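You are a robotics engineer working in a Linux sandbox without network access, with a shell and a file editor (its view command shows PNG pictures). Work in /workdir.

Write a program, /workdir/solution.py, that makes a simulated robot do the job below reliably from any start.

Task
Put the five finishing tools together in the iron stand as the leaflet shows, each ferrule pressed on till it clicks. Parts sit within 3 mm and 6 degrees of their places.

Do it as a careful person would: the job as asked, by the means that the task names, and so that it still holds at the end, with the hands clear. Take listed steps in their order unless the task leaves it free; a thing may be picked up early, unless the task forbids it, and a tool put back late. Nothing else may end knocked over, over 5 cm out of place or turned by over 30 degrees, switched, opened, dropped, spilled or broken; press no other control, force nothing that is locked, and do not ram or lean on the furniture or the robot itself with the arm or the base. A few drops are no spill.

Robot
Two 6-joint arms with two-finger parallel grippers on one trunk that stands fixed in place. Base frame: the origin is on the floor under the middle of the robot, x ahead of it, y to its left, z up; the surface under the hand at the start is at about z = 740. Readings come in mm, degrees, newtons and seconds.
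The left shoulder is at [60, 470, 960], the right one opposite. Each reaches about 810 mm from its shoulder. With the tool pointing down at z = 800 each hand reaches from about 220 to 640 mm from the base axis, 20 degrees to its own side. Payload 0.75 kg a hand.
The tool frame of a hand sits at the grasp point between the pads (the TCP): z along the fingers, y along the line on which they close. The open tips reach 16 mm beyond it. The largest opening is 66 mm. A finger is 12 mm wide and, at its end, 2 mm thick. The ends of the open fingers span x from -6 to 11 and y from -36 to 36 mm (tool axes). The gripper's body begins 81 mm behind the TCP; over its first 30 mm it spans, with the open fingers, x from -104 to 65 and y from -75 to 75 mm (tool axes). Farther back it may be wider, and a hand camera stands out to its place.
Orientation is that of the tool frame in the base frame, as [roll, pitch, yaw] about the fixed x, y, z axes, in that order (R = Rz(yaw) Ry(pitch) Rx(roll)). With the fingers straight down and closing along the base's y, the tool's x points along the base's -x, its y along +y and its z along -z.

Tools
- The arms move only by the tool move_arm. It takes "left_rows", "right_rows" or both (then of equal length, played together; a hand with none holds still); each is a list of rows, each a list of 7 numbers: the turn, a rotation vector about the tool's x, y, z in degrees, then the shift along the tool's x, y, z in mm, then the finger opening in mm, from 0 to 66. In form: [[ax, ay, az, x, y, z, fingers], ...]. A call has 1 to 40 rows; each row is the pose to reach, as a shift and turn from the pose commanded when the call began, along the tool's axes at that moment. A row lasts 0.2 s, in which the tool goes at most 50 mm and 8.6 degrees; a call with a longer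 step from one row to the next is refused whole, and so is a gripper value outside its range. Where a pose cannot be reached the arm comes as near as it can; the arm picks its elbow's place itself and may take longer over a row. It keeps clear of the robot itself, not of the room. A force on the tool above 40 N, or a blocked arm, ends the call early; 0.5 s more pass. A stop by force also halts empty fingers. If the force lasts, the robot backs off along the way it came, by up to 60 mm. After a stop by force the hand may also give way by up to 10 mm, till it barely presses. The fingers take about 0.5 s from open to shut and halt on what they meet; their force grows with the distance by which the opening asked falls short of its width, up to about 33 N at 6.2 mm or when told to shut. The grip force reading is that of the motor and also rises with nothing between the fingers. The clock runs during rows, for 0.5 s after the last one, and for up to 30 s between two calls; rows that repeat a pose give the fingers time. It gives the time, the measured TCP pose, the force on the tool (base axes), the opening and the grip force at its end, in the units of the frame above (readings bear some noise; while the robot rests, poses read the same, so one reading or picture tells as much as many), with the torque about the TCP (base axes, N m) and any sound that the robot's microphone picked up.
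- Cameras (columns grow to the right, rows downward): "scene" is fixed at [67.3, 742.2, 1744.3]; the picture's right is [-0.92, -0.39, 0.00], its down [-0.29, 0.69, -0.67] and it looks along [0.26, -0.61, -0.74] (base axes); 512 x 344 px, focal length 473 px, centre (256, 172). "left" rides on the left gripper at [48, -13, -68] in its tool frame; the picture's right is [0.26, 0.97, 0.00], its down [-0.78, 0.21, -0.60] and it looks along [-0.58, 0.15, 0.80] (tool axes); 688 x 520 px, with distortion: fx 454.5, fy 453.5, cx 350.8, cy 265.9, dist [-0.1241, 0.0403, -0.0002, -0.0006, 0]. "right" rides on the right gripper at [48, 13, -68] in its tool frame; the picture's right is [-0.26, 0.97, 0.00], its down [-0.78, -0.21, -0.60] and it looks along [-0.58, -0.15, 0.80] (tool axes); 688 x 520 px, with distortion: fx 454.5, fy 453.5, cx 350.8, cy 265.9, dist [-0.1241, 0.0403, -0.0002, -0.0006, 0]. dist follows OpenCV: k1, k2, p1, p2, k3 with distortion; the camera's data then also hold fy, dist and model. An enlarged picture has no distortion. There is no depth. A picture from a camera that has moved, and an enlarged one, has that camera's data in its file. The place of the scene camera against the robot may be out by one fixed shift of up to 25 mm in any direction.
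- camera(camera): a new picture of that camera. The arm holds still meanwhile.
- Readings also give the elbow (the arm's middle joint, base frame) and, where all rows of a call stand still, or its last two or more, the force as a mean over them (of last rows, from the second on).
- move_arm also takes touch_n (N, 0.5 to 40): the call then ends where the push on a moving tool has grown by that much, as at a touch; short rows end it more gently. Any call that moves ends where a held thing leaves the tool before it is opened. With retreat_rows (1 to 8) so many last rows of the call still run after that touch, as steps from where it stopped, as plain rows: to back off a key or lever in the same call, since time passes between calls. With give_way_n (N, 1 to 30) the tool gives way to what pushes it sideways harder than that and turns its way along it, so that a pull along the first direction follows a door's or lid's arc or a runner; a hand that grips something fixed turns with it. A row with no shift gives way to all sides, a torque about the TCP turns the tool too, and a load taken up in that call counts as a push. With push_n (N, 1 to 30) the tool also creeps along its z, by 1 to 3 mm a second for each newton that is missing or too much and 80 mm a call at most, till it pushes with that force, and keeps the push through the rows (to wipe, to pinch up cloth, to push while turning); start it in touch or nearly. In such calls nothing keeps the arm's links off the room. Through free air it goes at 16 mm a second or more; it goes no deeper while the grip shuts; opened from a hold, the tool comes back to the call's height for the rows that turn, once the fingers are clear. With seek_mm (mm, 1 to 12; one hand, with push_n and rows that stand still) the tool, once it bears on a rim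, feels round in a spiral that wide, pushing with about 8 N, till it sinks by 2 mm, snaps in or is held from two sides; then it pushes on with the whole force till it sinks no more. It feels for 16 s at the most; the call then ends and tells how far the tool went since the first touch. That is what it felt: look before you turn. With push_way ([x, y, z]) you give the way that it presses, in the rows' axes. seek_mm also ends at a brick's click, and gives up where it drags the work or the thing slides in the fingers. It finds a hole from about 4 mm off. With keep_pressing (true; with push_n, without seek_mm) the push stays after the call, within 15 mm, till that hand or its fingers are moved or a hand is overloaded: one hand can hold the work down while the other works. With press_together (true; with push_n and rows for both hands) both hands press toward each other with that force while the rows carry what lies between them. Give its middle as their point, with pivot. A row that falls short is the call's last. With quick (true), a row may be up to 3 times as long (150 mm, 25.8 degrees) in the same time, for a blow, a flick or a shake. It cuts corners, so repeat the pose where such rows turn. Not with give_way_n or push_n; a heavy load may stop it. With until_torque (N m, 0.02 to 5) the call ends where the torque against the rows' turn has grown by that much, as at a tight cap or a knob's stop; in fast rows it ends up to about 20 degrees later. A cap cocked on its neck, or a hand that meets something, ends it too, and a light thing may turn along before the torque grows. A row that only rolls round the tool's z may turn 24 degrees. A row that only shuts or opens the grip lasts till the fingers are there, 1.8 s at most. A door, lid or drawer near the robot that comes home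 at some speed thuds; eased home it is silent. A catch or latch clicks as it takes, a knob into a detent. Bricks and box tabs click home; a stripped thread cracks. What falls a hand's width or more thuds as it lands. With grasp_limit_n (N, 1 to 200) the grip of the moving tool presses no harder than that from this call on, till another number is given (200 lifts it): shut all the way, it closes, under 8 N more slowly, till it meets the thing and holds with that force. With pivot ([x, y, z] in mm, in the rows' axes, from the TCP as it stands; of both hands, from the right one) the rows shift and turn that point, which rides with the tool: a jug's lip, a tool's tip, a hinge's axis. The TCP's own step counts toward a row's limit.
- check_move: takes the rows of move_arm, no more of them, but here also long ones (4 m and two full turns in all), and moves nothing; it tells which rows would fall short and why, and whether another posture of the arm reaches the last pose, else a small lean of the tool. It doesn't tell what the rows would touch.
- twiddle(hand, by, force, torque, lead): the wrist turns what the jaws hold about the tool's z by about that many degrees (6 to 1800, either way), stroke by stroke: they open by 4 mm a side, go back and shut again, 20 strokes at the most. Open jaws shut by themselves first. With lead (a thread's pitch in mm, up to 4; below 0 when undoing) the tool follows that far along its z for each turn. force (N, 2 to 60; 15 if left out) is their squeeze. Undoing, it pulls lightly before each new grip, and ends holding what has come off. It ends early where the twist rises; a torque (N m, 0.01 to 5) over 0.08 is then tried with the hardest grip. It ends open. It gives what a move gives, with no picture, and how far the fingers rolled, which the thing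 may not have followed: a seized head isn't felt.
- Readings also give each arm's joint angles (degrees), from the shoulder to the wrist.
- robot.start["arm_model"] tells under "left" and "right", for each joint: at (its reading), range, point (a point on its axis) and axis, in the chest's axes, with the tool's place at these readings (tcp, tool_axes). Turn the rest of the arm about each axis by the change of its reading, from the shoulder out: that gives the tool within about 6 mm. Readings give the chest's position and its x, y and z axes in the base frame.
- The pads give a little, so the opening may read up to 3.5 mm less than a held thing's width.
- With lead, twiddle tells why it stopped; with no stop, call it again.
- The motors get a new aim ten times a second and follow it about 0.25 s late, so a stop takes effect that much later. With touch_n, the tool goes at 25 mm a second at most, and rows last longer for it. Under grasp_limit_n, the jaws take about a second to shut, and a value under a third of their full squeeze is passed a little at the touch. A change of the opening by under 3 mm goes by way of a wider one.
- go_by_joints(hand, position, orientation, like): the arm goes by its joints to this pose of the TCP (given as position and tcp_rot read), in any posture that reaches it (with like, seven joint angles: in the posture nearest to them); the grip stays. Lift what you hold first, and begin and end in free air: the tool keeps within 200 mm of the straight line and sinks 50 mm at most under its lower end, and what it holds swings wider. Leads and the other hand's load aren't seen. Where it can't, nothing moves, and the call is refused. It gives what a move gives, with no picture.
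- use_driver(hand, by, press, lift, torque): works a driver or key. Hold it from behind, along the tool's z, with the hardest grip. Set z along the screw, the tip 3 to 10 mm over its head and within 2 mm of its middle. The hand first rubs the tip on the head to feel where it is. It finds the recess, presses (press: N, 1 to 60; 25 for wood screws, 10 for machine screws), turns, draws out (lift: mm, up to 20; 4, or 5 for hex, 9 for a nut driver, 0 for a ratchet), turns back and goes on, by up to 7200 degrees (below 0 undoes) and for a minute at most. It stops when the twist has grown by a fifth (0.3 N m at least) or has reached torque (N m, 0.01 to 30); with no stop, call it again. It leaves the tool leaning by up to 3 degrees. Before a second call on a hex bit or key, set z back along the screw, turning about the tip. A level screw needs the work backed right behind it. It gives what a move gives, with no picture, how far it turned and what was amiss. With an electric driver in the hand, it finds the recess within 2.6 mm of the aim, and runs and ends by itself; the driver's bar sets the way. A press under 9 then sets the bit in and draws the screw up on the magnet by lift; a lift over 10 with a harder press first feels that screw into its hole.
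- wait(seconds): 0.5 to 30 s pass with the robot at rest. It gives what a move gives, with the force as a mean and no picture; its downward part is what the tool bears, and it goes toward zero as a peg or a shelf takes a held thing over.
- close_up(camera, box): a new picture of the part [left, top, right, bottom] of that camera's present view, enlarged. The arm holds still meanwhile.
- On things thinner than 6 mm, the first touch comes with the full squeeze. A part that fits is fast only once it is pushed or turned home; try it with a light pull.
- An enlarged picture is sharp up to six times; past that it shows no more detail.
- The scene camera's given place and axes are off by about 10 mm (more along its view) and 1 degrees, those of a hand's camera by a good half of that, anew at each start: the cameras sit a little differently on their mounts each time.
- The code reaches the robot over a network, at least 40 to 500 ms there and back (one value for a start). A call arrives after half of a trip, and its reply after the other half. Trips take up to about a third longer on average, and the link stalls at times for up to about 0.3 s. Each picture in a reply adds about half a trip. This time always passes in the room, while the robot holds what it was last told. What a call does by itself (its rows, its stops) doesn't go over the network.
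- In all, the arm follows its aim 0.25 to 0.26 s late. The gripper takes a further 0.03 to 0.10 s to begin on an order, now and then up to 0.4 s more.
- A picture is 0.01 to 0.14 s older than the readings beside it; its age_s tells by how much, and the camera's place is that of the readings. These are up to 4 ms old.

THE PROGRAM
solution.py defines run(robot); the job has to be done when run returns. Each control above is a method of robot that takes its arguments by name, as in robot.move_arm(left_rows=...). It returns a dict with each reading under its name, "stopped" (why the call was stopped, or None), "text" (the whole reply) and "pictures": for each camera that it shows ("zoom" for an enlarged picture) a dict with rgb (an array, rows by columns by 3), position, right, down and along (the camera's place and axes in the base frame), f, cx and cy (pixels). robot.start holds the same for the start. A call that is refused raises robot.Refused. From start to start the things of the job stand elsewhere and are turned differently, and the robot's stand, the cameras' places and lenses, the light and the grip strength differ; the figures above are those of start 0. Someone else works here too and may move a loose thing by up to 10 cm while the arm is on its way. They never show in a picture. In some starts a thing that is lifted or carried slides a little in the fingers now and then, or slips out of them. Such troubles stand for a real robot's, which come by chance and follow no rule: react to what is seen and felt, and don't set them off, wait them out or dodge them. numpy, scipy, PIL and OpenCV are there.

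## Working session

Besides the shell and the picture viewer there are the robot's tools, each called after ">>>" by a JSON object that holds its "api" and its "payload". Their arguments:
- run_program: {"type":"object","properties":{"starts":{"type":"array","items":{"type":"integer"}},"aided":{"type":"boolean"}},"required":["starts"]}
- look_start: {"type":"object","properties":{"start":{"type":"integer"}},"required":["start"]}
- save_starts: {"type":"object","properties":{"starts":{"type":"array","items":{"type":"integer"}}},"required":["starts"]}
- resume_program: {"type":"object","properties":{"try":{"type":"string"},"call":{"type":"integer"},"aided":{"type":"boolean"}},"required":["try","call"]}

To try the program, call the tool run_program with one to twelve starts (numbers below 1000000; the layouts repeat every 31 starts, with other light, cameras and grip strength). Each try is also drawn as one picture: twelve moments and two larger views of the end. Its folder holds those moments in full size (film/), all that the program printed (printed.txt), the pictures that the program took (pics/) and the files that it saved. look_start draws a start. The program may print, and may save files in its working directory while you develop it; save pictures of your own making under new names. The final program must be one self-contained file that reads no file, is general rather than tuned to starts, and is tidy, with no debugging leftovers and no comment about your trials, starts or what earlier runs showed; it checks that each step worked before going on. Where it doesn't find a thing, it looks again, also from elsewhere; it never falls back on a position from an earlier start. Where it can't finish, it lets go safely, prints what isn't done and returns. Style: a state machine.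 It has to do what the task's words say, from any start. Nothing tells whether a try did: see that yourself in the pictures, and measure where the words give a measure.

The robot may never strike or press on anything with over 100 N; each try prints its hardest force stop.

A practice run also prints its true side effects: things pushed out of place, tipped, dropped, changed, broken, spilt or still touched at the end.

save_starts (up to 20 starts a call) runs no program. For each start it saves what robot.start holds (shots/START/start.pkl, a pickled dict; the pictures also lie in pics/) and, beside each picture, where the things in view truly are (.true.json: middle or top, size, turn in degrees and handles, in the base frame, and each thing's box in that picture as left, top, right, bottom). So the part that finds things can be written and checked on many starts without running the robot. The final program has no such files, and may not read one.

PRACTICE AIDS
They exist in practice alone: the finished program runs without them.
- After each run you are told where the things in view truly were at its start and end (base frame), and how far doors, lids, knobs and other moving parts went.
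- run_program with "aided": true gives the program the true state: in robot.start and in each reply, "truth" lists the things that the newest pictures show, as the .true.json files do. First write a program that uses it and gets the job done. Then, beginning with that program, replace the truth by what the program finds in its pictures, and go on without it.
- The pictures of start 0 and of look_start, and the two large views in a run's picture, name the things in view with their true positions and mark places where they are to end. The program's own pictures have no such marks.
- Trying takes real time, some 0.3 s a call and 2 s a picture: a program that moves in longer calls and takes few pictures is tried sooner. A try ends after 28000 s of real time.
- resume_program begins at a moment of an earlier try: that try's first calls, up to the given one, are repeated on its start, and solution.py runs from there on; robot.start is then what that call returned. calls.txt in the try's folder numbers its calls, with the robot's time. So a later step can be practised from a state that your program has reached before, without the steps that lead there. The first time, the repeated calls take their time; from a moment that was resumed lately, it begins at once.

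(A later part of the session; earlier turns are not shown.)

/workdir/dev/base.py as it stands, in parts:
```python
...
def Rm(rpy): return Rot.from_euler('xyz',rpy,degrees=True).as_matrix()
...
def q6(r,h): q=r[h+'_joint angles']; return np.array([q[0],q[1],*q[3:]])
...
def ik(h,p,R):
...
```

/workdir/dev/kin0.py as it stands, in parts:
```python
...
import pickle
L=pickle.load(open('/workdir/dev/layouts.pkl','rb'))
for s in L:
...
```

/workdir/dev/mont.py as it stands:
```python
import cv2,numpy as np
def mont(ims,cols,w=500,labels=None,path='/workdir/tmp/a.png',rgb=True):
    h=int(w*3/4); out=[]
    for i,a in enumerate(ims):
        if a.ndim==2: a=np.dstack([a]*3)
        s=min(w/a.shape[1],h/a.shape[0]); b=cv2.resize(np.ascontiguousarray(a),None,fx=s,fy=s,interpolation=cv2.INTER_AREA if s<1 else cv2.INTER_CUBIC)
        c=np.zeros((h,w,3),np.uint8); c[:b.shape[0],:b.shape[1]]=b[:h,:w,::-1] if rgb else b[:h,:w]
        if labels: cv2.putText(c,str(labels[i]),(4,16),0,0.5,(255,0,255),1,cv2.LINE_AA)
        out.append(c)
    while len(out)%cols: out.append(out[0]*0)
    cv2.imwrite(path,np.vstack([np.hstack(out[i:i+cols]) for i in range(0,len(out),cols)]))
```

```bash
cd /workdir; cat > tmp/t.py <<'EOF'
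import sys; sys.path.insert(0,'/workdir/dev')
from base import *
np.set_printoptions(precision=2,suppress=True,linewidth=200,floatmode='fixed',sign=' ')
out,moves=pickle.load(open('runs/006_start0/out.pkl','rb'))
prev=None
for tag,h,p,R,r in moves:
    if h!='left': continue
    qc=ik(h,p,R); pr=np.array(r[h+'_position']); qr=ik(h,pr,Rm(r[h+'_tcp_rot']))
    if tag!='creep' or True: print(tag[0],'dq',qc-(prev if prev is not None else qc),'err',q6(r,h)-qc,'dp',pr-p, 'F',np.round(r[h+'_ft_force']).astype(int))
    prev=qc
EOF
python3 tmp/t.py | awk 'NR<=60 || (NR>=84 && NR<=110)'
```

```text
b dq [ 0.00  0.00  0.00  0.00  0.00  0.00] err [-0.05 -0.19  0.18 -0.08  0.76 -0.26] dp [-1.18  3.07  0.01] F [-6 11 -2]
b dq [  3.09   8.59 -23.06  -2.70  20.33   5.40] err [-0.24 -0.48  0.45 -0.18  0.13 -0.36] dp [ 1.56  3.56  1.77] F [-9 15 -5]
b dq [ -14.27    5.72    4.11   -1.35   14.22 -151.73] err [ 0.33  0.50 -1.27  0.06  0.71  0.37] dp [-0.48 -3.71  1.69] F [ 3 -5  3]
b dq [ 14.05  10.27 -27.94   7.02  -7.60 138.12] err [ 0.08  0.83 -1.83 -0.25  1.51 -0.25] dp [ 0.07  0.24  0.05] F [-10  16  -4]
b dq [ -9.90 -17.42  44.12  -2.98 -12.88 -61.98] err [-0.12  0.95 -0.44  0.03  0.49 -0.07] dp [ 0.33  0.89 -6.47] F [  9 -12  -2]
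b dq [  4.76   1.62  -1.70  -3.68   5.79 -34.26] err [-0.18 -0.17  0.26 -0.19  0.20  0.39] dp [ 0.88  2.39  0.62] F [-7 11 -2]
b dq [ -0.04 -18.16  15.76   0.24   3.23  -1.43] err [-0.04  1.19 -1.01 -0.03  0.57  0.22] dp [ 2.34 -1.92 -3.81] F [ 3 -4 -1]
b dq [ -4.45 -16.01  35.34  -4.54 -33.85   5.55] err [-0.19  0.60 -1.05  0.51  0.82 -1.03] dp [ 2.22 -2.52  1.47] F [ 5 -7 -1]
b dq [ 15.49  43.21 -80.25   4.37  52.04  59.49] err [-0.08  0.09  0.10 -0.26  0.18 -0.22] dp [ 0.99  1.24 -1.99] F [-8 19 -4]
b dq [ -5.75 -24.98  43.97  -1.45 -23.40 -57.24] err [ 0.37  0.97 -0.56 -0.30  0.48  0.62] dp [-0.98 -1.80 -4.59] F [  6 -11   0]
b dq [  1.76  25.14 -45.32 -12.89  -2.17 132.52] err [-0.19 -0.17  0.46 -0.11  0.15 -0.20] dp [ 1.42  3.13 -1.30] F [-7 13 -2]
b dq [ -17.11  -15.44   40.65   15.92    2.65 -175.79] err [ 0.33  1.07 -0.49  0.17  0.00  0.29] dp [-0.81 -3.54 -6.31] F [  9 -10  -1]
s dq [  0.81  -2.01   4.87  -1.69 -13.16  30.82] err [-0.29  0.78 -0.16  0.15  0.06 -0.33] dp [ 1.22  1.40 -6.13] F [ 9 -9 -1]
s dq [ 0.00  3.39  2.90 -0.07 -6.29  0.11] err [-0.19 -0.31 -0.26  0.22  0.15 -0.34] dp [ 2.12 -0.20  3.87] F [ 0 -1  4]
s dq [-1.32  1.79 -3.09  0.38  1.28 -1.55] err [ 0.23 -0.20  0.42  0.15  0.07  0.21] dp [-3.58 -0.30 -0.73] F [-9  7  2]
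s dq [ 1.32 -1.79  3.09 -0.38 -1.28  1.55] err [-0.19  1.09 -0.56  0.32  0.45 -0.44] dp [ 0.92  0.50 -6.53] F [ 9 -9 -3]
s dq [ 1.39 -1.72  2.92 -0.41 -1.18  1.64] err [-0.37  1.01 -0.49  0.33  0.43 -0.58] dp [ 1.42  1.60 -5.93] F [ 9 -9 -3]
s dq [-1.39  1.72 -2.92  0.41  1.18 -1.64] err [ 0.01 -0.41  0.34  0.12  0.25 -0.04] dp [-2.38  1.10  1.17] F [-8  8  0]
s dq [-1.40 -1.69  2.88  0.38 -1.20 -1.62] err [-0.08  0.89 -0.74  0.24  0.75 -0.12] dp [ 0.22 -0.40 -4.03] F [ 9 -8 -4]
s dq [ 1.40  1.69 -2.88 -0.38  1.20  1.62] err [-0.39 -0.51  0.44  0.42  0.35 -0.74] dp [-0.28  3.70  1.77] F [-8  8  0]
s dq [ 1.34  1.77 -3.04 -0.35  1.30  1.52] err [-0.23 -0.17 -0.02  0.37  0.45 -0.56] dp [ 0.12  2.00  1.37] F [-8  9  0]
s dq [-1.34 -1.77  3.04  0.35 -1.30 -1.52] err [ 0.11  1.19 -0.96  0.12  0.65  0.06] dp [-0.28 -1.70 -6.23] F [  8 -10  -3]
s dq [ 0.00  1.45  0.82 -0.03 -2.27  0.05] err [ 0.11 -0.26 -0.99  0.15  0.72  0.02] dp [ 1.82 -3.80  6.17] F [ 1 -2  4]
s dq [ 0.00 -1.45 -0.82  0.03  2.27 -0.05] err [ 0.01  1.09 -0.16  0.22  0.55 -0.14] dp [-2.78  1.40 -8.83] F [ 2 -3 -5]
s dq [-2.24  0.00  0.16  7.32 -0.06 -7.07] err [ 0.05  0.79 -0.22 -0.10  0.41  0.03] dp [-1.08  0.90 -5.93] F [ 6 -6 -3]
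s dq [ 2.24 -0.00 -0.16 -7.32  0.06  7.07] err [-0.09  0.79 -0.16 -0.08  0.35 -0.14] dp [-0.48  2.20 -6.53] F [ 1 -1 -4]
s dq [ 2.23  0.30 -0.35 -7.20  0.80  6.92] err [-0.21  0.49  0.19  0.12 -0.05 -0.46] dp [ 0.02  2.40 -5.23] F [ 2 -1 -3]
s dq [-2.23 -0.30  0.35  7.20 -0.80 -6.92] err [ 0.01  0.79 -0.16  0.12  0.35 -0.04] dp [-1.48  0.80 -5.93] F [ 4 -5 -4]
s dq [-0.11  2.61 -5.13  0.40  7.51 -0.38] err [ 0.12 -0.22  0.17 -0.08  0.34  0.14] dp [-2.08  0.70  0.97] F [-9  8  0]
s dq [ 0.11 -2.61  5.13 -0.40 -7.51  0.38] err [ 0.01  1.29 -0.86  0.12  0.75 -0.14] dp [ 0.02 -0.50 -6.73] F [ 9 -8 -3]
s dq [ 0.12 -2.30  4.88 -0.55 -7.57  0.54] err [-0.10  0.99 -0.54  0.57  0.32 -0.68] dp [-0.38 -0.40 -6.33] F [ 8 -8 -3]
s dq [-0.12  2.30 -4.88  0.55  7.57 -0.54] err [ 0.01 -0.51  0.64  0.02 -0.05 -0.14] dp [-2.08  1.50  0.77] F [-8  7  0]
s dq [ 0.00  0.00  0.00  0.00 -0.00 -5.00] err [ 0.01 -0.31  0.34 -0.18  0.45  0.26] dp [-1.78  2.00  0.87] F [-7  8  0]
s dq [ 0.00  0.00  0.00 -0.00  0.00  5.00] err [ 0.01 -0.21  0.14  0.12  0.35 -0.74] dp [-1.58  1.00  0.87] F [-6  6  2]
s dq [ 0.00  0.00  0.00  0.00 -0.00  5.00] err [ 0.01 -0.21  0.14  0.22  0.05 -0.54] dp [-0.78  0.20  1.27] F [-5  4  2]
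s dq [ 0.00  0.00  0.00 -0.00  0.00 -5.00] err [ 0.01 -0.11  0.14 -0.18  0.25  0.56] dp [-0.58  1.40  0.27] F [-7  7  0]
c dq [ 0.00  0.00  0.00  0.00  0.00  0.00] err [ 0.01 -0.11  0.14 -0.18  0.25  0.56] dp [-0.48  1.30  0.27] F [-5  6  1]
c dq [-0.07  0.09 -0.16  0.02  0.07 -0.09] err [ 0.08 -0.20  0.20 -0.20  0.18  0.45] dp [-1.18  1.20  0.27] F [-4  4  1]
c dq [-0.07  0.09 -0.16  0.02  0.07 -0.08] err [ 0.16 -0.29  0.36 -0.22  0.32  0.43] dp [-2.38  1.60  0.27] F [-6  5  0]
c dq [-0.07  0.09 -0.16  0.02  0.07 -0.08] err [ 0.23 -0.39  0.42 -0.24  0.35  0.52] dp [-2.98  1.50  0.57] F [-8  7 -1]
c dq [-0.07  0.09 -0.16  0.02  0.07 -0.08] err [ 0.30 -0.38  0.58 -0.26  0.29  0.50] dp [-3.48  1.30  0.37] F [-9  7  0]
c dq [-0.07  0.09 -0.16  0.02  0.07 -0.08] err [ 0.37 -0.48  0.54 -0.28  0.32  0.59] dp [-4.08  0.90  1.07] F [-9  8  0]
c dq [-0.07  0.09 -0.16  0.02  0.07 -0.08] err [ 0.44 -0.57  0.71 -0.30  0.25  0.67] dp [-4.68  0.80  1.07] F [-8  7  0]
c dq [ 0.07 -0.09  0.16 -0.02 -0.07  0.08] err [ 0.37 -0.48  0.54 -0.28  0.32  0.59] dp [-3.78  0.80  0.97] F [-8  8  0]
c dq [ 0.07 -0.09  0.16 -0.02 -0.07  0.08] err [ 0.30 -0.38  0.28 -0.26  0.39  0.50] dp [-2.88  0.70  1.07] F [-6  5  0]
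c dq [ 0.07 -0.09  0.16 -0.02 -0.07  0.08] err [ 0.23 -0.29  0.12 -0.24  0.45  0.42] dp [-1.98  0.60  1.07] F [-5  6  0]
c dq [ 0.07 -0.09  0.16 -0.02 -0.07  0.08] err [ 0.16 -0.19 -0.04 -0.22  0.52  0.33] dp [-1.18  0.50  1.17] F [-5  5  2]
c dq [ 0.07 -0.09  0.16 -0.02 -0.07  0.08] err [ 0.08 -0.10 -0.20 -0.20  0.58  0.25] dp [-0.48  0.20  1.07] F [ 0  1  2]
c dq [ 0.07 -0.09  0.16 -0.02 -0.07  0.09] err [ 0.01  0.09 -0.36 -0.18  0.65  0.16] dp [ 0.32  0.20  1.07] F [ 0  1  2]
c dq [ 0.07 -0.09  0.16 -0.02 -0.07  0.09] err [-0.06  0.19 -0.52 -0.16  0.52  0.08] dp [ 1.42 -0.10  1.07] F [ 4 -3  2]
c dq [ 0.07 -0.09  0.16 -0.02 -0.07  0.09] err [-0.13  0.28 -0.68 -0.14  0.58 -0.01] dp [ 2.12 -0.10  0.97] F [ 5 -4  0]
c dq [ 0.07 -0.09  0.16 -0.02 -0.06  0.09] err [-0.21  0.37 -0.74 -0.12  0.65  0.01] dp [ 2.72  0.50  0.47] F [ 6 -5  0]
c dq [ 0.07 -0.09  0.16 -0.02 -0.06  0.09] err [-0.18  0.37 -0.50 -0.19  0.51  0.12] dp [ 2.02  1.20 -0.93] F [ 6 -6  0]
c dq [ 0.07 -0.09  0.16 -0.02 -0.06  0.09] err [-0.25  0.46 -0.66 -0.17  0.58  0.03] dp [ 2.72  1.20 -1.03] F [ 7 -5 -1]
c dq [ 0.07 -0.09  0.16 -0.02 -0.06  0.09] err [-0.22  0.55 -0.61 -0.15  0.54  0.05] dp [ 2.62  0.90 -1.93] F [ 7 -6 -1]
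c dq [-0.07  0.09 -0.16  0.02  0.06 -0.09] err [-0.15  0.46 -0.46 -0.17  0.48  0.13] dp [ 1.72  0.90 -2.03] F [ 5 -4 -1]
c dq [-0.07  0.09 -0.16  0.02  0.06 -0.09] err [-0.08  0.37 -0.30 -0.19  0.41  0.22] dp [ 0.82  1.00 -2.03] F [ 6 -5 -1]
c dq [-0.07  0.09 -0.16  0.02  0.06 -0.09] err [-0.01  0.27 -0.14 -0.22  0.35  0.31] dp [ 0.02  1.00 -2.03] F [ 0  1 -1]
c dq [-0.07  0.09 -0.16  0.02  0.06 -0.09] err [ 0.07  0.18  0.02 -0.24  0.48  0.39] dp [-1.28  1.30 -2.23] F [-2  2 -1]
c dq [-0.07  0.09 -0.16  0.02  0.07 -0.09] err [ 0.14  0.09  0.18 -0.26  0.42  0.48] dp [-2.08  1.40 -2.13] F [-3  3 -1]
c dq [-0.07 -0.09  0.16  0.02 -0.07 -0.08] err [ 0.07  0.11 -0.35 -0.24  0.52  0.40] dp [ 0.42  0.10  0.77] F [-1  2  2]
c dq [-0.07 -0.09  0.16  0.02 -0.07 -0.08] err [ 0.14  0.20 -0.50 -0.26  0.58  0.38] dp [ 0.42 -0.70  0.67] F [ 0 -2  2]
c dq [-0.07 -0.09  0.16  0.02 -0.07 -0.08] err [ 0.21  0.29 -0.66 -0.28  0.55  0.46] dp [ 0.52 -1.60  0.37] F [ 4 -5  2]
c dq [ 0.00  0.00  0.00  0.00  0.00  0.00] err [ 0.21  0.29 -0.56 -0.28  0.45  0.46] dp [ 0.12 -1.40 -0.13] F [ 4 -5  1]
c dq [ 0.00 -0.07 -0.05  0.00  0.12 -0.00] err [ 0.21  0.37 -0.51 -0.28  0.33  0.47] dp [ 0.12 -1.30 -0.93] F [ 3 -3  0]
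c dq [ 0.00 -0.07 -0.05  0.00  0.12 -0.00] err [ 0.21  0.44 -0.37 -0.28  0.20  0.47] dp [ 0.02 -1.20 -1.83] F [ 2 -3  0]
c dq [ 0.00 -0.07 -0.05  0.00  0.12 -0.00] err [ 0.21  0.52 -0.32 -0.28  0.28  0.47] dp [-0.28 -0.60 -2.53] F [ 3 -3 -1]
c dq [ 0.00 -0.07 -0.05  0.00  0.12 -0.00] err [ 0.21  0.59 -0.27 -0.28  0.36  0.47] dp [-0.68 -0.10 -3.43] F [ 2 -1 -1]
c dq [ 0.00 -0.07 -0.05  0.00  0.12 -0.00] err [ 0.21  0.66 -0.22 -0.29  0.34  0.47] dp [-1.08  0.10 -4.43] F [ 1 -1 -3]
c dq [ 0.00 -0.07 -0.05  0.00  0.12 -0.00] err [ 0.21  0.74 -0.17 -0.29  0.31  0.48] dp [-1.28  0.30 -5.13] F [ 1 -2 -3]
c dq [ 0.00  0.07  0.05 -0.00 -0.12  0.00] err [ 0.21  0.66 -0.22 -0.29  0.44  0.47] dp [-1.28  0.30 -4.33] F [ 2 -4 -2]
c dq [ 0.00  0.07  0.05 -0.00 -0.12  0.00] err [ 0.11  0.59 -0.27 -0.28  0.46  0.47] dp [-0.98 -0.00 -3.33] F [ 2 -4  0]
c dq [ 0.00  0.07  0.05 -0.00 -0.12  0.00] err [ 0.11  0.42 -0.32 -0.28  0.48  0.47] dp [-0.68 -0.20 -2.43] F [ 2 -4 -1]
c dq [ 0.00  0.07  0.05 -0.00 -0.12  0.00] err [ 0.11  0.34 -0.37 -0.28  0.50  0.47] dp [-0.38 -0.10 -1.63] F [ 4 -6 -1]
c dq [ 0.00  0.07  0.05 -0.00 -0.12  0.00] err [ 0.11  0.27 -0.41 -0.28  0.53  0.47] dp [-0.08 -0.50 -0.83] F [ 5 -6  1]
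c dq [ 0.00  0.07  0.05 -0.00 -0.12  0.00] err [ 0.11  0.19 -0.46 -0.28  0.55  0.46] dp [ 0.02 -0.60 -0.03] F [ 4 -3  1]
c dq [ 0.00  0.07  0.05 -0.00 -0.12  0.00] err [ 0.11  0.12 -0.51 -0.28  0.47  0.46] dp [ 0.12 -1.10  0.67] F [ 3 -1  1]
c dq [ 0.00  0.08  0.05 -0.00 -0.12  0.00] err [ 0.11  0.04 -0.46 -0.27  0.39  0.46] dp [ 0.52 -1.50  1.37] F [ 4 -4  1]
c dq [ 0.00  0.08  0.05 -0.00 -0.12  0.00] err [ 0.11 -0.03 -0.30 -0.27  0.32  0.46] dp [ 0.42 -1.30  1.67] F [ 2 -3  2]
c dq [ 0.00  0.08  0.05 -0.00 -0.12  0.00] err [ 0.11 -0.11 -0.35 -0.27  0.44  0.45] dp [ 0.32 -1.20  2.37] F [ 4 -4  2]
c dq [ 0.00  0.08  0.05 -0.00 -0.12  0.00] err [ 0.11 -0.18 -0.40 -0.27  0.46  0.45] dp [ 0.32 -1.20  3.07] F [ 0  0  3]
c dq [ 0.00  0.08  0.05 -0.00 -0.12  0.00] err [ 0.11 -0.16 -0.44 -0.27  0.58  0.45] dp [ 0.32 -1.10  3.77] F [ 0  0  2]
c dq [ 0.00 -0.08 -0.05  0.00  0.12 -0.00] err [ 0.11 -0.08 -0.40 -0.27  0.46  0.45] dp [ 0.32 -1.10  2.87] F [-1  0  3]
c dq [ 0.00 -0.08 -0.05  0.00  0.12 -0.00] err [ 0.11 -0.01 -0.35 -0.27  0.34  0.45] dp [ 0.32 -1.00  1.97] F [-4  3  1]
c dq [ 0.00 -0.08 -0.05  0.00  0.12 -0.00] err [ 0.11  0.07 -0.30 -0.27  0.42  0.46] dp [-0.18 -0.80  1.07] F [-4  3  0]
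c dq [ 0.00 -0.08 -0.05  0.00  0.12 -0.00] err [ 0.11  0.14 -0.26 -0.27  0.39  0.46] dp [-0.38 -0.60  0.17] F [-2  1  0]
c dq [ 0.00 -0.08 -0.05  0.00  0.12 -0.00] err [ 0.11  0.22 -0.21 -0.28  0.37  0.46] dp [-0.68 -0.30 -0.63] F [-1  0  0]
```

```bash
cd /workdir
cat > tmp/t.py <<'EOF'
import sys; sys.path.insert(0,'/workdir/dev')
from base import *; from mont import mont
o=pickle.load(open('runs/005_start0/out.pkl','rb'))
def crop(i,x0,y0,x1,y1,g=1):
    a=o[i][3]['pictures']['zoom']['rgb'][::-1,::-1]; s=a.shape[1]/400
    a=a[int(y0*s):int(y1*s),int(x0*s):int(x1*s)]
    return (255*(a/255.)**g).astype(np.uint8)
mont([crop(5,80,30,230,142),crop(16,210,170,383,300),crop(2,140,150,300,270),crop(13,50,20,360,255,.7),crop(9,60,60,380,300,.55),crop(14,130,80,290,200)],3,660)
EOF
python3 tmp/t.py
```

```text
(no output)
```

View /workdir/tmp/a.png

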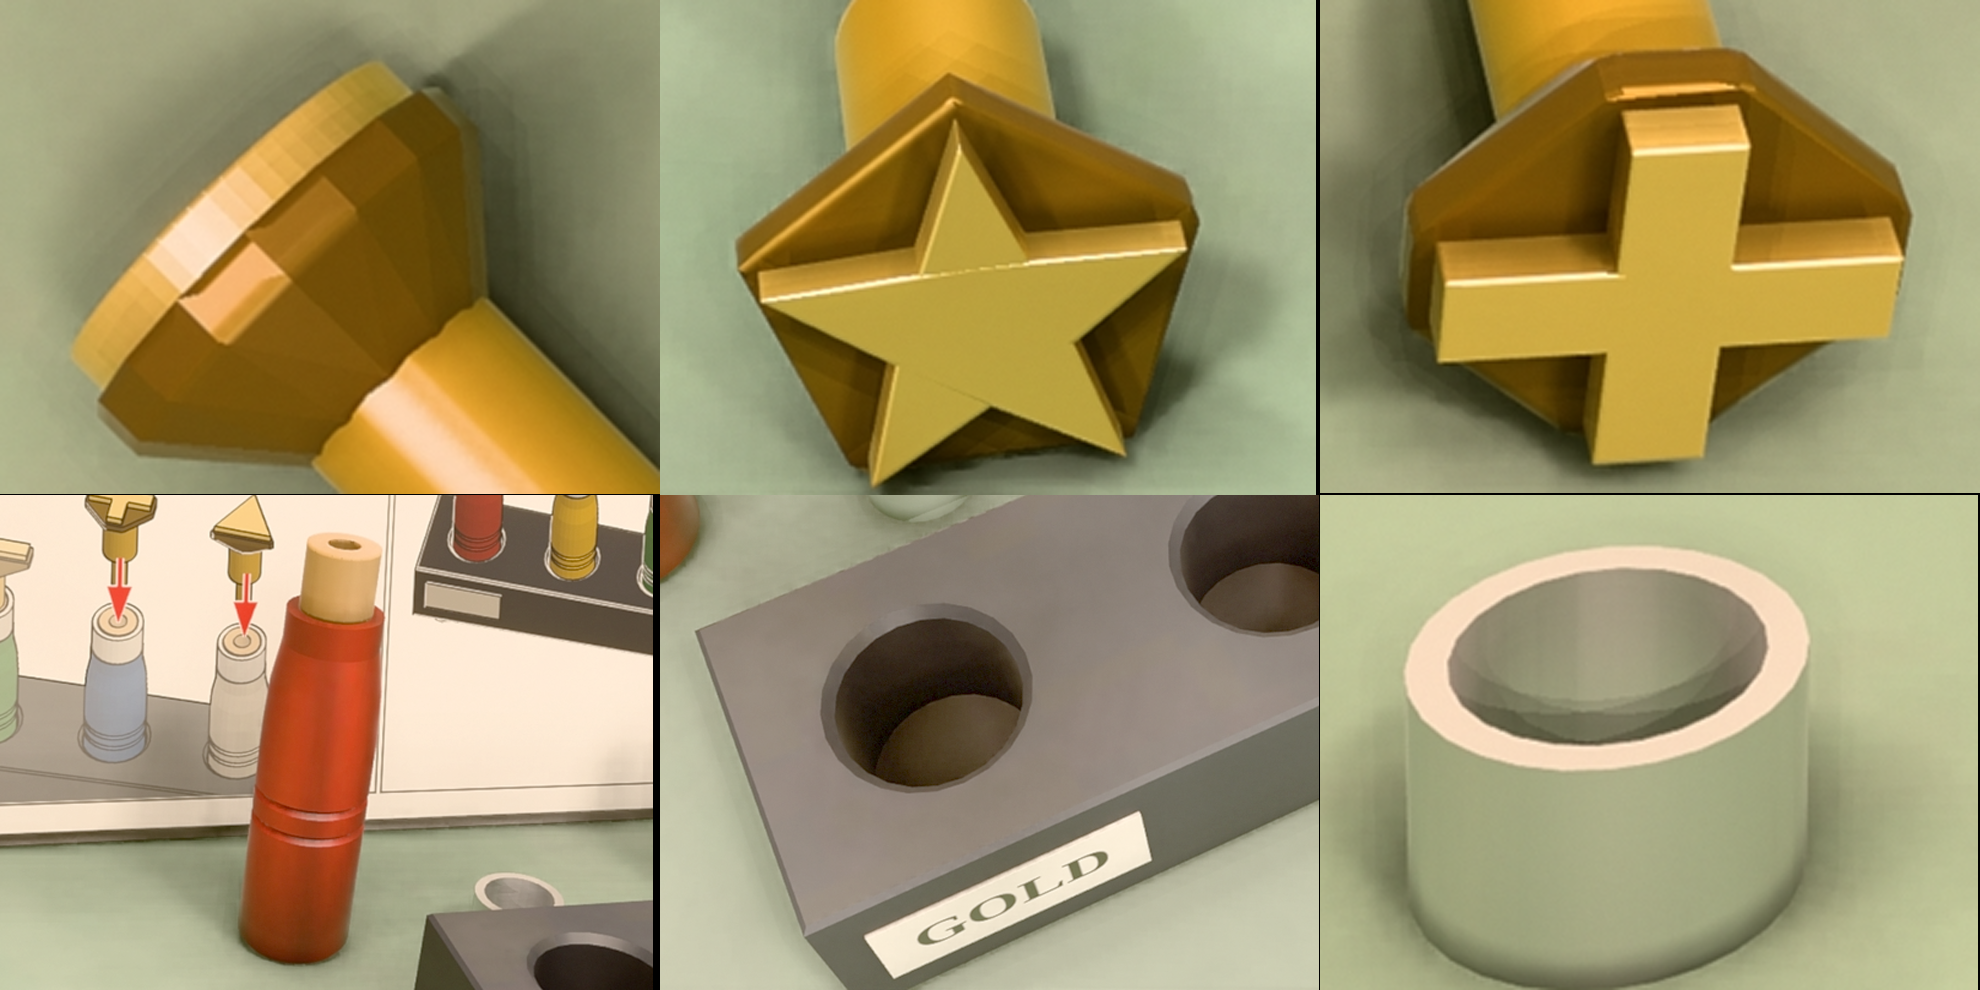

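```bash
mkdir -p /workdir/src; cd /workdir; cat > src/a_math.py <<'EOF'
import itertools

import cv2
import numpy as np
from scipy.spatial import ConvexHull

DEG = np.pi / 180
UP = np.array([0.0, 0.0, 1.0])
TABLE = 740.0


# ---------------------------------------------------------------------------------------------------------------------
# Rigid motions (4 x 4 matrices, mm and radians)
# ---------------------------------------------------------------------------------------------------------------------

def rot(vector):
    return cv2.Rodrigues(np.asarray(vector, float).reshape(3))[0]


def rotvec(R):
    angle = np.arccos(np.clip((np.trace(R) - 1) / 2, -1, 1))
    if angle > 3.0:
        return cv2.Rodrigues(np.ascontiguousarray(R))[0].ravel()
    return np.array([R[2, 1] - R[1, 2], R[0, 2] - R[2, 0], R[1, 0] - R[0, 1]]) / (2 * np.sinc(angle / np.pi))


def rx(a):
    c, s = np.cos(a), np.sin(a)
    return np.array([[1, 0, 0], [0, c, -s], [0, s, c]])


def ry(a):
    c, s = np.cos(a), np.sin(a)
    return np.array([[c, 0, s], [0, 1, 0], [-s, 0, c]])


def rz(a):
    c, s = np.cos(a), np.sin(a)
    return np.array([[c, -s, 0], [s, c, 0], [0, 0, 1]])


def pose(R=None, p=(0, 0, 0)):
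    T = np.eye(4)
    if R is not None:
        T[:3, :3] = R
    T[:3, 3] = p
    return T


def inv(T):
    return pose(T[:3, :3].T, -T[:3, :3].T @ T[:3, 3])


def apply(T, points):
    return np.asarray(points, float) @ T[:3, :3].T + T[:3, 3]


def shifted(T, shift):
    return pose(T[:3, :3], T[:3, 3] + shift)


def nudged(T, step):
    """T shifted by step[:3] and turned about its own origin by step[3:], both in the axes of its parent."""
    return pose(rot(step[3:]) @ T[:3, :3], T[:3, 3] + step[:3])


def gap(A, B):
    """The step that nudges A onto B."""
    return np.r_[B[:3, 3] - A[:3, 3], rotvec(B[:3, :3] @ A[:3, :3].T)]


def norm(v):
    return np.linalg.norm(v, axis=-1)


def unit(v):
    return v / np.maximum(norm(v), 1e-12)[..., None]


def wrap(angle, period=2 * np.pi):
    return (angle + period / 2) % period - period / 2


def heading(v):
    return np.arctan2(v[1], v[0])


def turn_onto(a, b):
    """The least rotation that takes direction a to direction b."""
    axis = np.cross(a, b)
    return rot(unit(axis) * np.arctan2(norm(axis), a @ b))
EOF
cat > src/b_shape.py <<'EOF'
# ---------------------------------------------------------------------------------------------------------------------
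# Shapes: the edges that a camera sees, and convex hulls that hide things and bump into things
# ---------------------------------------------------------------------------------------------------------------------

def circle(radius, count=32):
    a = np.arange(count) * 2 * np.pi / count
    return radius * np.c_[np.cos(a), np.sin(a)]


def rectangle(length, width):
    return np.array([[1, -1], [1, 1], [-1, 1], [-1, -1]]) * [length / 2, width / 2]


def level(outline, z):
    return np.c_[outline, np.full(len(outline), float(z))]


def hull_planes(points):
    planes = ConvexHull(points).equations
    return planes[np.unique(np.round(planes, 4), axis=0, return_index=True)[1]]


class Shape:
    def __init__(self):
        self.edges = np.zeros((0, 13))      # start, end, the normals of the two faces, 1 for a crease that shows
        self.hulls = []
        self.corners = np.zeros((0, 3))

    def add_edges(self, start, end, face1, face2, crease):
        rows = np.c_[start, end, face1, face2, np.broadcast_to(crease, len(start))]
        for row in rows[norm(end - start) > 1e-6]:
            cuts = np.linspace(row[:3], row[3:6], int(norm(row[3:6] - row[:3]) / 12) + 2)
            self.edges = np.r_[self.edges, np.c_[cuts[:-1], cuts[1:], np.tile(row[6:], (len(cuts) - 1, 1))]]

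    def loft(self, rings, creases=(), caps=(-1, 1), upright_creases=False):
        """A skin through rings of equally many points; caps gives the facing of its two flat ends."""
        rings = np.array(rings)
        ahead = np.roll(rings, -1, 1)
        faces = unit(np.cross(ahead[1:] - rings[:-1], rings[1:] - ahead[:-1]))
        ends = [np.tile(UP * c, (rings.shape[1], 1)) for c in caps]
        bands = [ends[0], *faces, ends[1]]
        for i, ring in enumerate(rings):
            self.add_edges(ring, ahead[i], bands[i], bands[i + 1], i in creases)
        for i, face in enumerate(faces):
            self.add_edges(rings[i], rings[i + 1], face, np.roll(face, 1, 0), upright_creases)
        return self

    def turned(self, profile, creases=(), caps=(-1, 1), centre=(0, 0)):
        return self.loft([level(circle(r) + centre, z) for r, z in profile], creases, caps)

    def solid(self, *rings):
        points = np.concatenate(rings)
        self.hulls.append(hull_planes(points))
        self.corners = np.r_[self.corners, points]
        self.middle = (self.corners.min(0) + self.corners.max(0)) / 2
        self.radius = norm(self.corners - self.middle).max()
        return self

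    def turned_solid(self, profile):
        return self.solid(*[level(circle(r, 16), z) for r, z in profile])

    def hides(self, eye, points, grow):
        """Which of the points (shape frame) lie behind or inside the shape, grown by so many mm."""
        hidden = np.zeros(len(points), bool)
        rays = points - eye
        nearest = eye + rays * np.clip(rays @ (self.middle - eye) / (rays ** 2).sum(1), 0, 1)[:, None]
        near = np.flatnonzero(norm(nearest - self.middle) < self.radius + abs(grow))
        for planes in self.hulls if len(near) else ():
            rate = rays[near] @ planes[:, :3].T
            cross = (grow - planes[:, :3] @ eye - planes[:, 3]) / np.where(abs(rate) < 1e-9, 1e-9, rate)
            enter = np.where(rate < 0, cross, 0).max(1)
            leave = np.where(rate >= 0, cross, 1).min(1)
            hidden[near] |= (enter < leave) & (enter < 1) & (leave > 0)
        return hidden

    def distance(self, points):
        """A lower bound of the distance of points (shape frame) from the shape; negative inside."""
        return np.min([(points @ planes[:, :3].T + planes[:, 3]).max(-1) for planes in self.hulls], axis=0)
EOF
cat > dev/shapes_p.py <<'EOF'
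# parametric shapes, for measuring
exec(open('/workdir/src/a_math.py').read()); exec(open('/workdir/src/b_shape.py').read())
P0=dict(pitch=48,hr=12.7,hc=1.4,hcz=1.4,sc=1.0,sl=250,sw=48,sfoot=1.5,
  Hb=11,Hbz=1.5,Hr=12,H1=12,H2=11.6,H3=10.5,H4=9.7,Hs=76.5,Ht=7.5,Hh=3.3,Htop=90,
  Fr=9.75,Fi=7.8,Fh=13.5,
  tr=3,tl=20,sr=6,sz=38,fz=45,pz=48,top=51,f0=6,grow=1.0,
  starR=13,starI=5.2,starP=14,ringR=12,ringI=7,ringP=12.6,barL=15,barW=2.7,barPL=16,barPW=6.5,crossL=12,crossW=2.8,crossPL=13,crossPW=3.5,triR=13.9,triP=15,
  bl=200,bw=40,bh=28,bp=40,br=3.6)
def stand(p):
    s=Shape(); c=p['sc']; L,W=p['sl'],p['sw']
    rings=[level(rectangle(L,W),p['sfoot']),level(rectangle(L,W),34-c),level(rectangle(L-2*c,W-2*c),34)]
    s.loft(rings,creases=(1,),upright_creases=False).solid(*rings)
    for i in range(5):
        s.turned([(p['hr']+p['hc'],34),(p['hr'],34-p['hcz']),(p['hr'],34-p['hcz']-.01)],creases=(1,),caps=(1,1),centre=((i-2)*p['pitch'],0))
    e=s.edges; keep=~((abs(e[:,0])<L/2-5)&(abs(e[:,1])<W/2-5)&(np.minimum(e[:,2],e[:,5])<34-p['hcz']-.005)); s.edges=e[keep]
    s.hulls=[hull_planes(np.r_[rings[0],level(rectangle(L,W),34-p['hcz']-.3)])]
    return s
def handle(p):
    body=[(p['Hb'],0),(p['Hr'],p['Hbz']),(p['Hr'],44),(p['H1'],52),(p['H2'],60),(p['H3'],67),(p['H4'],71),(p['H4'],p['Hs'])]
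    ten=[(p['Ht'],p['Hs']),(p['Ht'],p['Htop'])]
    return Shape().turned(body+ten+[(p['Hh'],p['Htop'])],creases=(8,10),caps=(-1,1)).turned_solid(body).turned_solid(ten)
def ferrule(p):
    return Shape().turned([(p['Fi'],0),(p['Fr'],0),(p['Fr'],p['Fh']),(p['Fi'],p['Fh'])],creases=(0,1,2,3)).turned_solid([(p['Fr'],0),(p['Fr'],p['Fh'])])
def poly(r,n,a0=90): return circle(r,n)@rz(a0*DEG)[:2,:2].T
def crosspts(l,w): return np.concatenate([np.array([[l,-w],[l,w],[w,w]])@rz(k*np.pi/2)[:2,:2].T for k in range(4)])
def head(kind,p):
    s=Shape(); t=p['tr']
    tang=[(t*.38,t*.08),(t*.71,t*.29),(t*.92,t*.62),(t,t),(t,p['tl'])]; sh=[(p['sr'],p['tl']),(p['sr'],p['sz'])]
    s.turned(tang+sh,creases=(4,5,6)).turned_solid(tang).turned_solid(sh)
    if kind=='star':
        motif=np.stack([poly(p['starR'],5),poly(p['starI'],5,126)],1).reshape(-1,2); plate=poly(p['starP'],5)
    if kind=='ring': motif=circle(p['ringR']); plate=circle(p['ringP'],32)
    if kind=='bar': motif=rectangle(2*p['barL'],2*p['barW']); plate=rectangle(2*p['barPL'],2*p['barPW'])
    if kind=='cross': motif=crosspts(p['crossL'],p['crossW']); plate=crosspts(p['crossPL'],p['crossPW']).reshape(4,3,2)[:,:2].reshape(-1,2)
    if kind=='triangle': motif=poly(p['triR'],3); plate=poly(p['triP'],3)
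    base=plate*p['f0']/norm(plate).max() if kind!='bar' else rectangle(2*p.get('barB',5),2*p.get('barBW',5))
    if kind=='triangle': base=poly(p.get('triB',7),3)
    rings=[level(base,p['sz']),level(plate,p['fz']),level(plate,p['pz'])]
    s.loft(rings,creases=(2,)).solid(*rings)
    rings=[level(motif,p['pz']),level(motif,p['top'])]
    s.loft(rings,creases=(0,1) if kind!='ring' else (0,1),upright_creases=False)
    if kind=='ring':
        s.turned([(p['ringI'],p['top']),(p['ringI'],p['top']-.01)],creases=(0,),caps=(1,1))
    if kind in('star','cross'):
        n=len(motif)
        if kind=='star':
            for k in range(5): s.solid(*[level(np.r_[motif[[2*k,(2*k+3)%10,(2*k+7)%10]]],z) for z in(p['pz'],p['top'])])
        else:
            for a,b in((p['crossL'],p['crossW']),(p['crossW'],p['crossL'])): s.solid(*[level(rectangle(2*a,2*b),z) for z in(p['pz'],p['top'])])
    else: s.solid(*rings)
    return s
def block(p):
    s=Shape(); rings=[level(rectangle(p['bl'],p['bw']),z) for z in(0,p['bh'])]
    s.loft(rings,creases=(1,)).solid(*rings)
    for i in range(5): s.turned([(p['br'],p['bh']),(p['br']-.01,p['bh'])],creases=(0,),caps=(1,1),centre=((i-2)*p['bp'],0))
    return s
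EOF
cat > src/c_view.py <<'EOF'
# ---------------------------------------------------------------------------------------------------------------------
# Pictures
# ---------------------------------------------------------------------------------------------------------------------

def sample(image, pixels):
    """The image's values at an array of (column, row) positions."""
    flat = np.ascontiguousarray(pixels, np.float32).reshape(-1, 2)
    count = len(flat)
    grid = np.r_[flat, np.zeros((-count % 256, 2), np.float32)].reshape(-1, 256, 2)
    values = cv2.remap(image, grid, None, cv2.INTER_LINEAR, borderMode=cv2.BORDER_REPLICATE)
    return values.reshape(-1, *image.shape[2:])[:count].reshape(*pixels.shape[:-1], *image.shape[2:])


class Picture:
    """An image with its lens. The camera's frame has x to the right, y down and z along the view."""

    def __init__(self, data):
        self.rgb = np.ascontiguousarray(data["rgb"])
        self.size = np.array(self.rgb.shape[1::-1])
        self.focal = np.array([data["f"], data.get("fy", data["f"])])
        self.centre = np.array([data["cx"], data["cy"]]) - 0.5
        self.dist = np.array(data.get("dist", np.zeros(5)), float)
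        u, _, v = np.linalg.svd(np.c_[data["right"], data["down"], data["along"]])
        self.given = pose(u @ v, data["position"])
        self.tone = np.sqrt(cv2.GaussianBlur(self.rgb.astype(np.float32), (0, 0), 0.7) + 6) * 16

    def project(self, points):
        flat = points[..., :2] / np.maximum(points[..., 2:], 1.0)
        x, y = flat[..., 0], flat[..., 1]
        k1, k2, p1, p2, _ = self.dist
        r2 = x * x + y * y
        gain = 1 + k1 * r2 + k2 * r2 * r2
        bent = np.stack([x * gain + 2 * p1 * x * y + p2 * (r2 + 2 * x * x),
                         y * gain + 2 * p2 * x * y + p1 * (r2 + 2 * y * y)], -1)
        return bent * self.focal + self.centre

    def rays(self, pixels):
        pixels = np.asarray(pixels, float)
        rays = np.concatenate([(pixels - self.centre) / self.focal, np.ones((*pixels.shape[:-1], 1))], -1)
        for _ in range(6):
            rays[..., :2] += (pixels - self.project(rays)) / self.focal
        return unit(rays)

    def inside(self, pixels, border=3):
        return ((pixels > border) & (pixels < self.size - 1 - border)).all(-1)

    def outline(self, shape, T, spacing):
        """Points on the edges that show of a shape at pose T (camera frame): (shape frame), pixels, pixel normals."""
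        eye = inv(T)[:3, 3]
        e = shape.edges
        facing1, facing2 = (((eye - e[:, :3]) * e[:, k:k + 3]).sum(1) > 0 for k in (6, 9))
        e = e[(facing1 != facing2) | (facing1 & (e[:, 12] > 0))]
        a, b = apply(T, e[:, :3]), apply(T, e[:, 3:6])
        ua, ub = self.project(a), self.project(b)
        length = norm(ub - ua) * (np.minimum(a[:, 2], b[:, 2]) > 15) * (self.inside(ua, -60) | self.inside(ub, -60))
        ends = np.cumsum(length)
        marks = np.arange(spacing / 2, ends[-1] if len(e) else 0, spacing)
        i = np.searchsorted(ends, marks)
        points = e[i, 3:6] + ((ends[i] - marks) / length[i])[:, None] * (e[i, :3] - e[i, 3:6])
        pixels = self.project(apply(T, points))
        normals = unit(ub[i] - ua[i])[:, ::-1] * [1, -1]
        outward = self.project(apply(T, points + 0.2 * (e[i, 6:9] + e[i, 9:12]))) - pixels
        normals *= np.where((outward * normals).sum(1) < 0, -1, 1)[:, None]
        keep = self.inside(pixels) & ~shape.hides(eye, points, -0.25)
        return points[keep], pixels[keep], normals[keep]

    def edge_profile(self, pixels, normals, reach):
        """How strongly the colour changes at each whole step from -reach to reach along the normals."""
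        steps = np.arange(-reach - 1, reach + 2)[None, :, None] * normals[:, None]
        along = normals[:, None, ::-1] * [1, -1]
        line = sum(sample(self.tone, pixels[:, None] + steps + k * along) for k in (-1.2, 0, 1.2)) / 3
        return norm(line[:, 2:] - line[:, :-2]) / 2

    def edge_candidates(self, pixels, normals, reach, count=4):
        """The strongest edges near each pixel: their offsets along the normal, and their strengths."""
        s = self.edge_profile(pixels, normals, reach)
        left, mid, right = s[:, :-2], s[:, 1:-1], s[:, 2:]
        peaks = np.where((mid > left) & (mid >= right), mid, 0)
        offsets = np.arange(1 - reach, reach) + 0.5 * (right - left) / np.maximum(2 * mid - left - right, 1e-3)
        best = np.argsort(-peaks, 1)[:, :count]
        return np.take_along_axis(offsets, best, 1), np.take_along_axis(peaks, best, 1)
EOF
cat > dev/ba.py <<'EOF'
# offline bundle adjustment with free camera poses and free shape parameters
import sys,pickle; sys.path.insert(0,'/workdir/dev')
from shapes_p import *
from mont import mont
exec(open('/workdir/src/c_view.py').read())
np.set_printoptions(precision=2,suppress=True,linewidth=200,sign=' ')
def make(kind,p):
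    return {'stand':stand,'handle':handle,'ferrule':ferrule,'block':block}[kind](p) if kind in('stand','handle','ferrule','block') else head(kind,p)
def draw(pic,items,scale=1):
    im=cv2.resize((255*(pic.rgb/255.)**.7).astype(np.uint8),None,fx=scale,fy=scale,interpolation=cv2.INTER_CUBIC)
    for sh,T in items:
        X,u,n=pic.outline(sh,T,3/scale*1.5)
        for a in u: cv2.circle(im,tuple(int(v) for v in np.round(((a+.5)*scale-.5)*8)),6,(0,255,255),-1,cv2.LINE_AA,3)
    return im
def visible(pic,cam,objs,k,spacing):
    sh,T=objs[k]; Tc=inv(cam)@T
    X,u,n=pic.outline(sh,Tc,spacing)
    if len(X)==0: return X,u,n
    W=apply(T,X); keep=np.ones(len(X),bool)
    for j,(s2,T2) in enumerate(objs):
        if j!=k: I=inv(T2); keep&=~s2.hides(apply(I,cam[:3,3]),apply(I,W),1.0)
    if hasattr(pic,'mask'): keep&=sample(pic.mask,u)<.1
    return X[keep],u[keep],n[keep]
def jac(pic,cam,T,X,n):
    W=apply(T,X); C=apply(inv(cam),W); f=pic.focal[0]
    g=np.c_[n*f/C[:,2:],-(n*C[:,:2]).sum(1)*f/C[:,2]**2]@cam[:3,:3].T
    return np.c_[g,np.cross(W-T[:3,3],g)],-np.c_[g,np.cross(W-cam[:3,3],g)]
def match(pic,u,n,sig):
    off,st=pic.edge_candidates(u,n,int(3*sig+3))
    sc=np.log(st+1e-3)-off**2/(2*(1.5*sig)**2); b=sc.argmax(1)[:,None]
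    r=np.take_along_axis(off,b,1)[:,0]; s=np.take_along_axis(st,b,1)[:,0]
    w=np.clip((s-1.5)/4,0,1)/(1+(r/sig)**2)**2
    return r,w
def shift_search(pic,u,n,reach):
    t=cv2.GaussianBlur(pic.tone,(0,0),1.0); gx=cv2.Sobel(t,-1,1,0)/8; gy=cv2.Sobel(t,-1,0,1)/8
    S=np.zeros((2*reach+1,)*2,np.float32); b=np.round(np.arctan2(n[:,1],n[:,0])/np.pi*8).astype(int)%8
    m=np.sqrt((gx**2+gy**2).sum(2))
    for k in range(8):
        a=k*np.pi/8; d=norm(gx*np.cos(a)+gy*np.sin(a)); r=np.pad((d/(m+1e-3))**4*m/(m+4),reach)
        for x,y in np.round(u[b==k]).astype(int): S+=r[y:y+2*reach+1,x:x+2*reach+1]
    S=cv2.GaussianBlur(S,(0,0),1.5); y,x=np.unravel_index(S.argmax(),S.shape)
    return np.array([x-reach,y-reach]),S.max()/len(u)
def align_cam(pic,cam,objs,reach=50):
    best=None
    for roll in np.arange(-6,6.1,1.5):
      for dz in (0,):
        c=cam@pose(rz(roll*DEG))
        v=[visible(pic,c,objs,k,6) for k in range(len(objs))]; u=np.concatenate([a[1] for a in v]); n=np.concatenate([a[2] for a in v])
        d,s=shift_search(pic,u,n,reach)
        if best is None or s>best[0]:
            m=u.mean(0); best=(s,c@pose(turn_onto(pic.rays(m+d),pic.rays(m))))
    return best[1],best[0]
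def bundle(pics,cams,kinds,Ts,osig,p,free=(),sigs=(4,3,2,1.5,1,1),csig=(10,.1),cams0=None,spacing=5,verbose=True):
    cams=list(cams); Ts=list(Ts); p=dict(p); cams0=cams0 or list(cams); T0=list(Ts); p0=dict(p)
    nc,no=len(cams),len(Ts); N=6*nc+6*no+len(free)
    for sig in sigs:
        sh={k:make(k,p) for k in set(kinds)}
        dsh={}
        for f in free:
            for k in set(kinds):
                s2=make(k,{**p,f:p[f]+.002})
                if s2.edges.shape==sh[k].edges.shape and abs(s2.edges[:,:6]-sh[k].edges[:,:6]).max()>0: dsh[f,k]=(s2.edges[:,:6]-sh[k].edges[:,:6])/.002
        objs=[(sh[k],T) for k,T in zip(kinds,Ts)]
        H=np.zeros((N,N)); g=np.zeros(N); stat=[]
        for i,(pic,cam) in enumerate(zip(pics,cams)):
            rs=[];ws=[]
            for k in range(no):
                X,u,n=visible(pic,cam,objs,k,spacing)
                if len(X)<3: continue
                zf=max(1,pic.focal[0]/1200) if sig>1.2 else 1
                r,w=match(pic,u,n,sig*zf); Jo,Jc=jac(pic,cam,Ts[k],X,n); J=np.zeros((len(X),N))
                J[:,6*i:6*i+6]=Jc; J[:,6*nc+6*k:6*nc+6*k+6]=Jo
                if any((f,kinds[k]) in dsh for f in free):
                    e=sh[kinds[k]].edges; d=e[:,3:6]-e[:,:3]; t=np.clip(((X[:,None]-e[:,:3])*d).sum(2)/(d*d).sum(1),0,1)
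                    j=norm(e[:,:3]+t[...,None]*d-X[:,None]).argmin(1); t=t[np.arange(len(X)),j][:,None]
                    for m,f in enumerate(free):
                        if (f,kinds[k]) in dsh:
                            D=dsh[f,kinds[k]][j]; J[:,6*nc+6*no+m]=(((D[:,:3]*(1-t)+D[:,3:]*t)@Ts[k][:3,:3].T)*Jo[:,:3]).sum(1)
                H+=J.T@(J*(w/(sig*zf)**2)[:,None]); g+=J.T@(w*r/(sig*zf)**2); rs.append(r); ws.append(w)
            r=np.concatenate(rs); w=np.concatenate(ws); stat.append((w.mean(),np.sqrt((w*r*r).sum()/w.sum())))
        ps=np.concatenate([np.repeat(csig,3)]*nc+list(osig)+[np.full(len(free),2.)])
        e=np.concatenate([gap(c,c0) for c,c0 in zip(cams,cams0)]+[gap(T,t0) for T,t0 in zip(Ts,T0)]+[np.array([p0[f]-p[f] for f in free])])
        H+=np.diag(1/ps**2); g+=e/ps**2; d=np.linalg.solve(H,g)
        cams=[nudged(c,d[6*i:6*i+6]) for i,c in enumerate(cams)]; Ts=[nudged(T,d[6*nc+6*k:6*nc+6*k+6]) for k,T in enumerate(Ts)]
        for m,f in enumerate(free): p[f]+=d[6*nc+6*no+m]
    C=np.sqrt(np.diag(np.linalg.inv(H)))
    if verbose and free: print({f:(round(float(p[f]),2),round(float(C[6*nc+6*no+m]),2)) for m,f in enumerate(free)})
    return cams,Ts,p,np.array(stat),C
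def truth_objs(s):
    L=pickle.load(open('/workdir/dev/layouts.pkl','rb'))[s%31]; kinds=[];Ts=[];sg=[]
    for o in L:
        n=o['name']; c=o['centre']
        k='stand' if 'stand' in n else 'handle' if 'handle' in n else 'ferrule' if n=='ferrule' else None
        if k: kinds.append(k); Ts.append(pose(rz(o['yaw']*DEG),[c[0],c[1],740])); sg.append(np.array([.3,.3,.01,1e-4,1e-4,.005 if k=='stand' else 1e-4]))
    return kinds,Ts,sg
EOF
cat > tmp/t.py <<'EOF'
import sys; sys.path.insert(0,'/workdir/dev')
from ba import *
out,moves=pickle.load(open('runs/006_start0/out.pkl','rb'))
kinds,Ts,sg=truth_objs(0)
kinds.append('block'); Ts.append(pose(rz(np.pi/2),[500,-170,740])); sg.append(np.array([.3,.3,.01,1e-4,1e-4,.005]))
sh={k:make(k,P0) for k in set(kinds)}
ims=[]
for t,h,r,c in out[:3]+out[24:27]:
    pic=Picture(c['pictures'][h]); objs=[(sh[k],T) for k,T in zip(kinds,Ts)]
    cam,s=align_cam(pic,pic.given,objs); print(s,gap(pic.given,cam)[3:]/DEG)
    ims.append(draw(pic,[(a,inv(cam)@T) for a,T in objs]))
mont(ims,3,660)
EOF
time python3 tmp/t.py
```

```text
0.4260641 [ 1.51 -0.99  0.5 ]
0.45771742 [ 1.78 -1.05  0.43]
0.45830387 [ 0.74  0.77 -0.15]
0.39663932 [ 0.85 -2.56  5.64]
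0.39283434 [ 0.72 -3.17  5.63]
0.38779414 [-0.47 -3.8   6.3 ]
real	0m26.645s
user	0m20.162s
sys	0m3.907s
```

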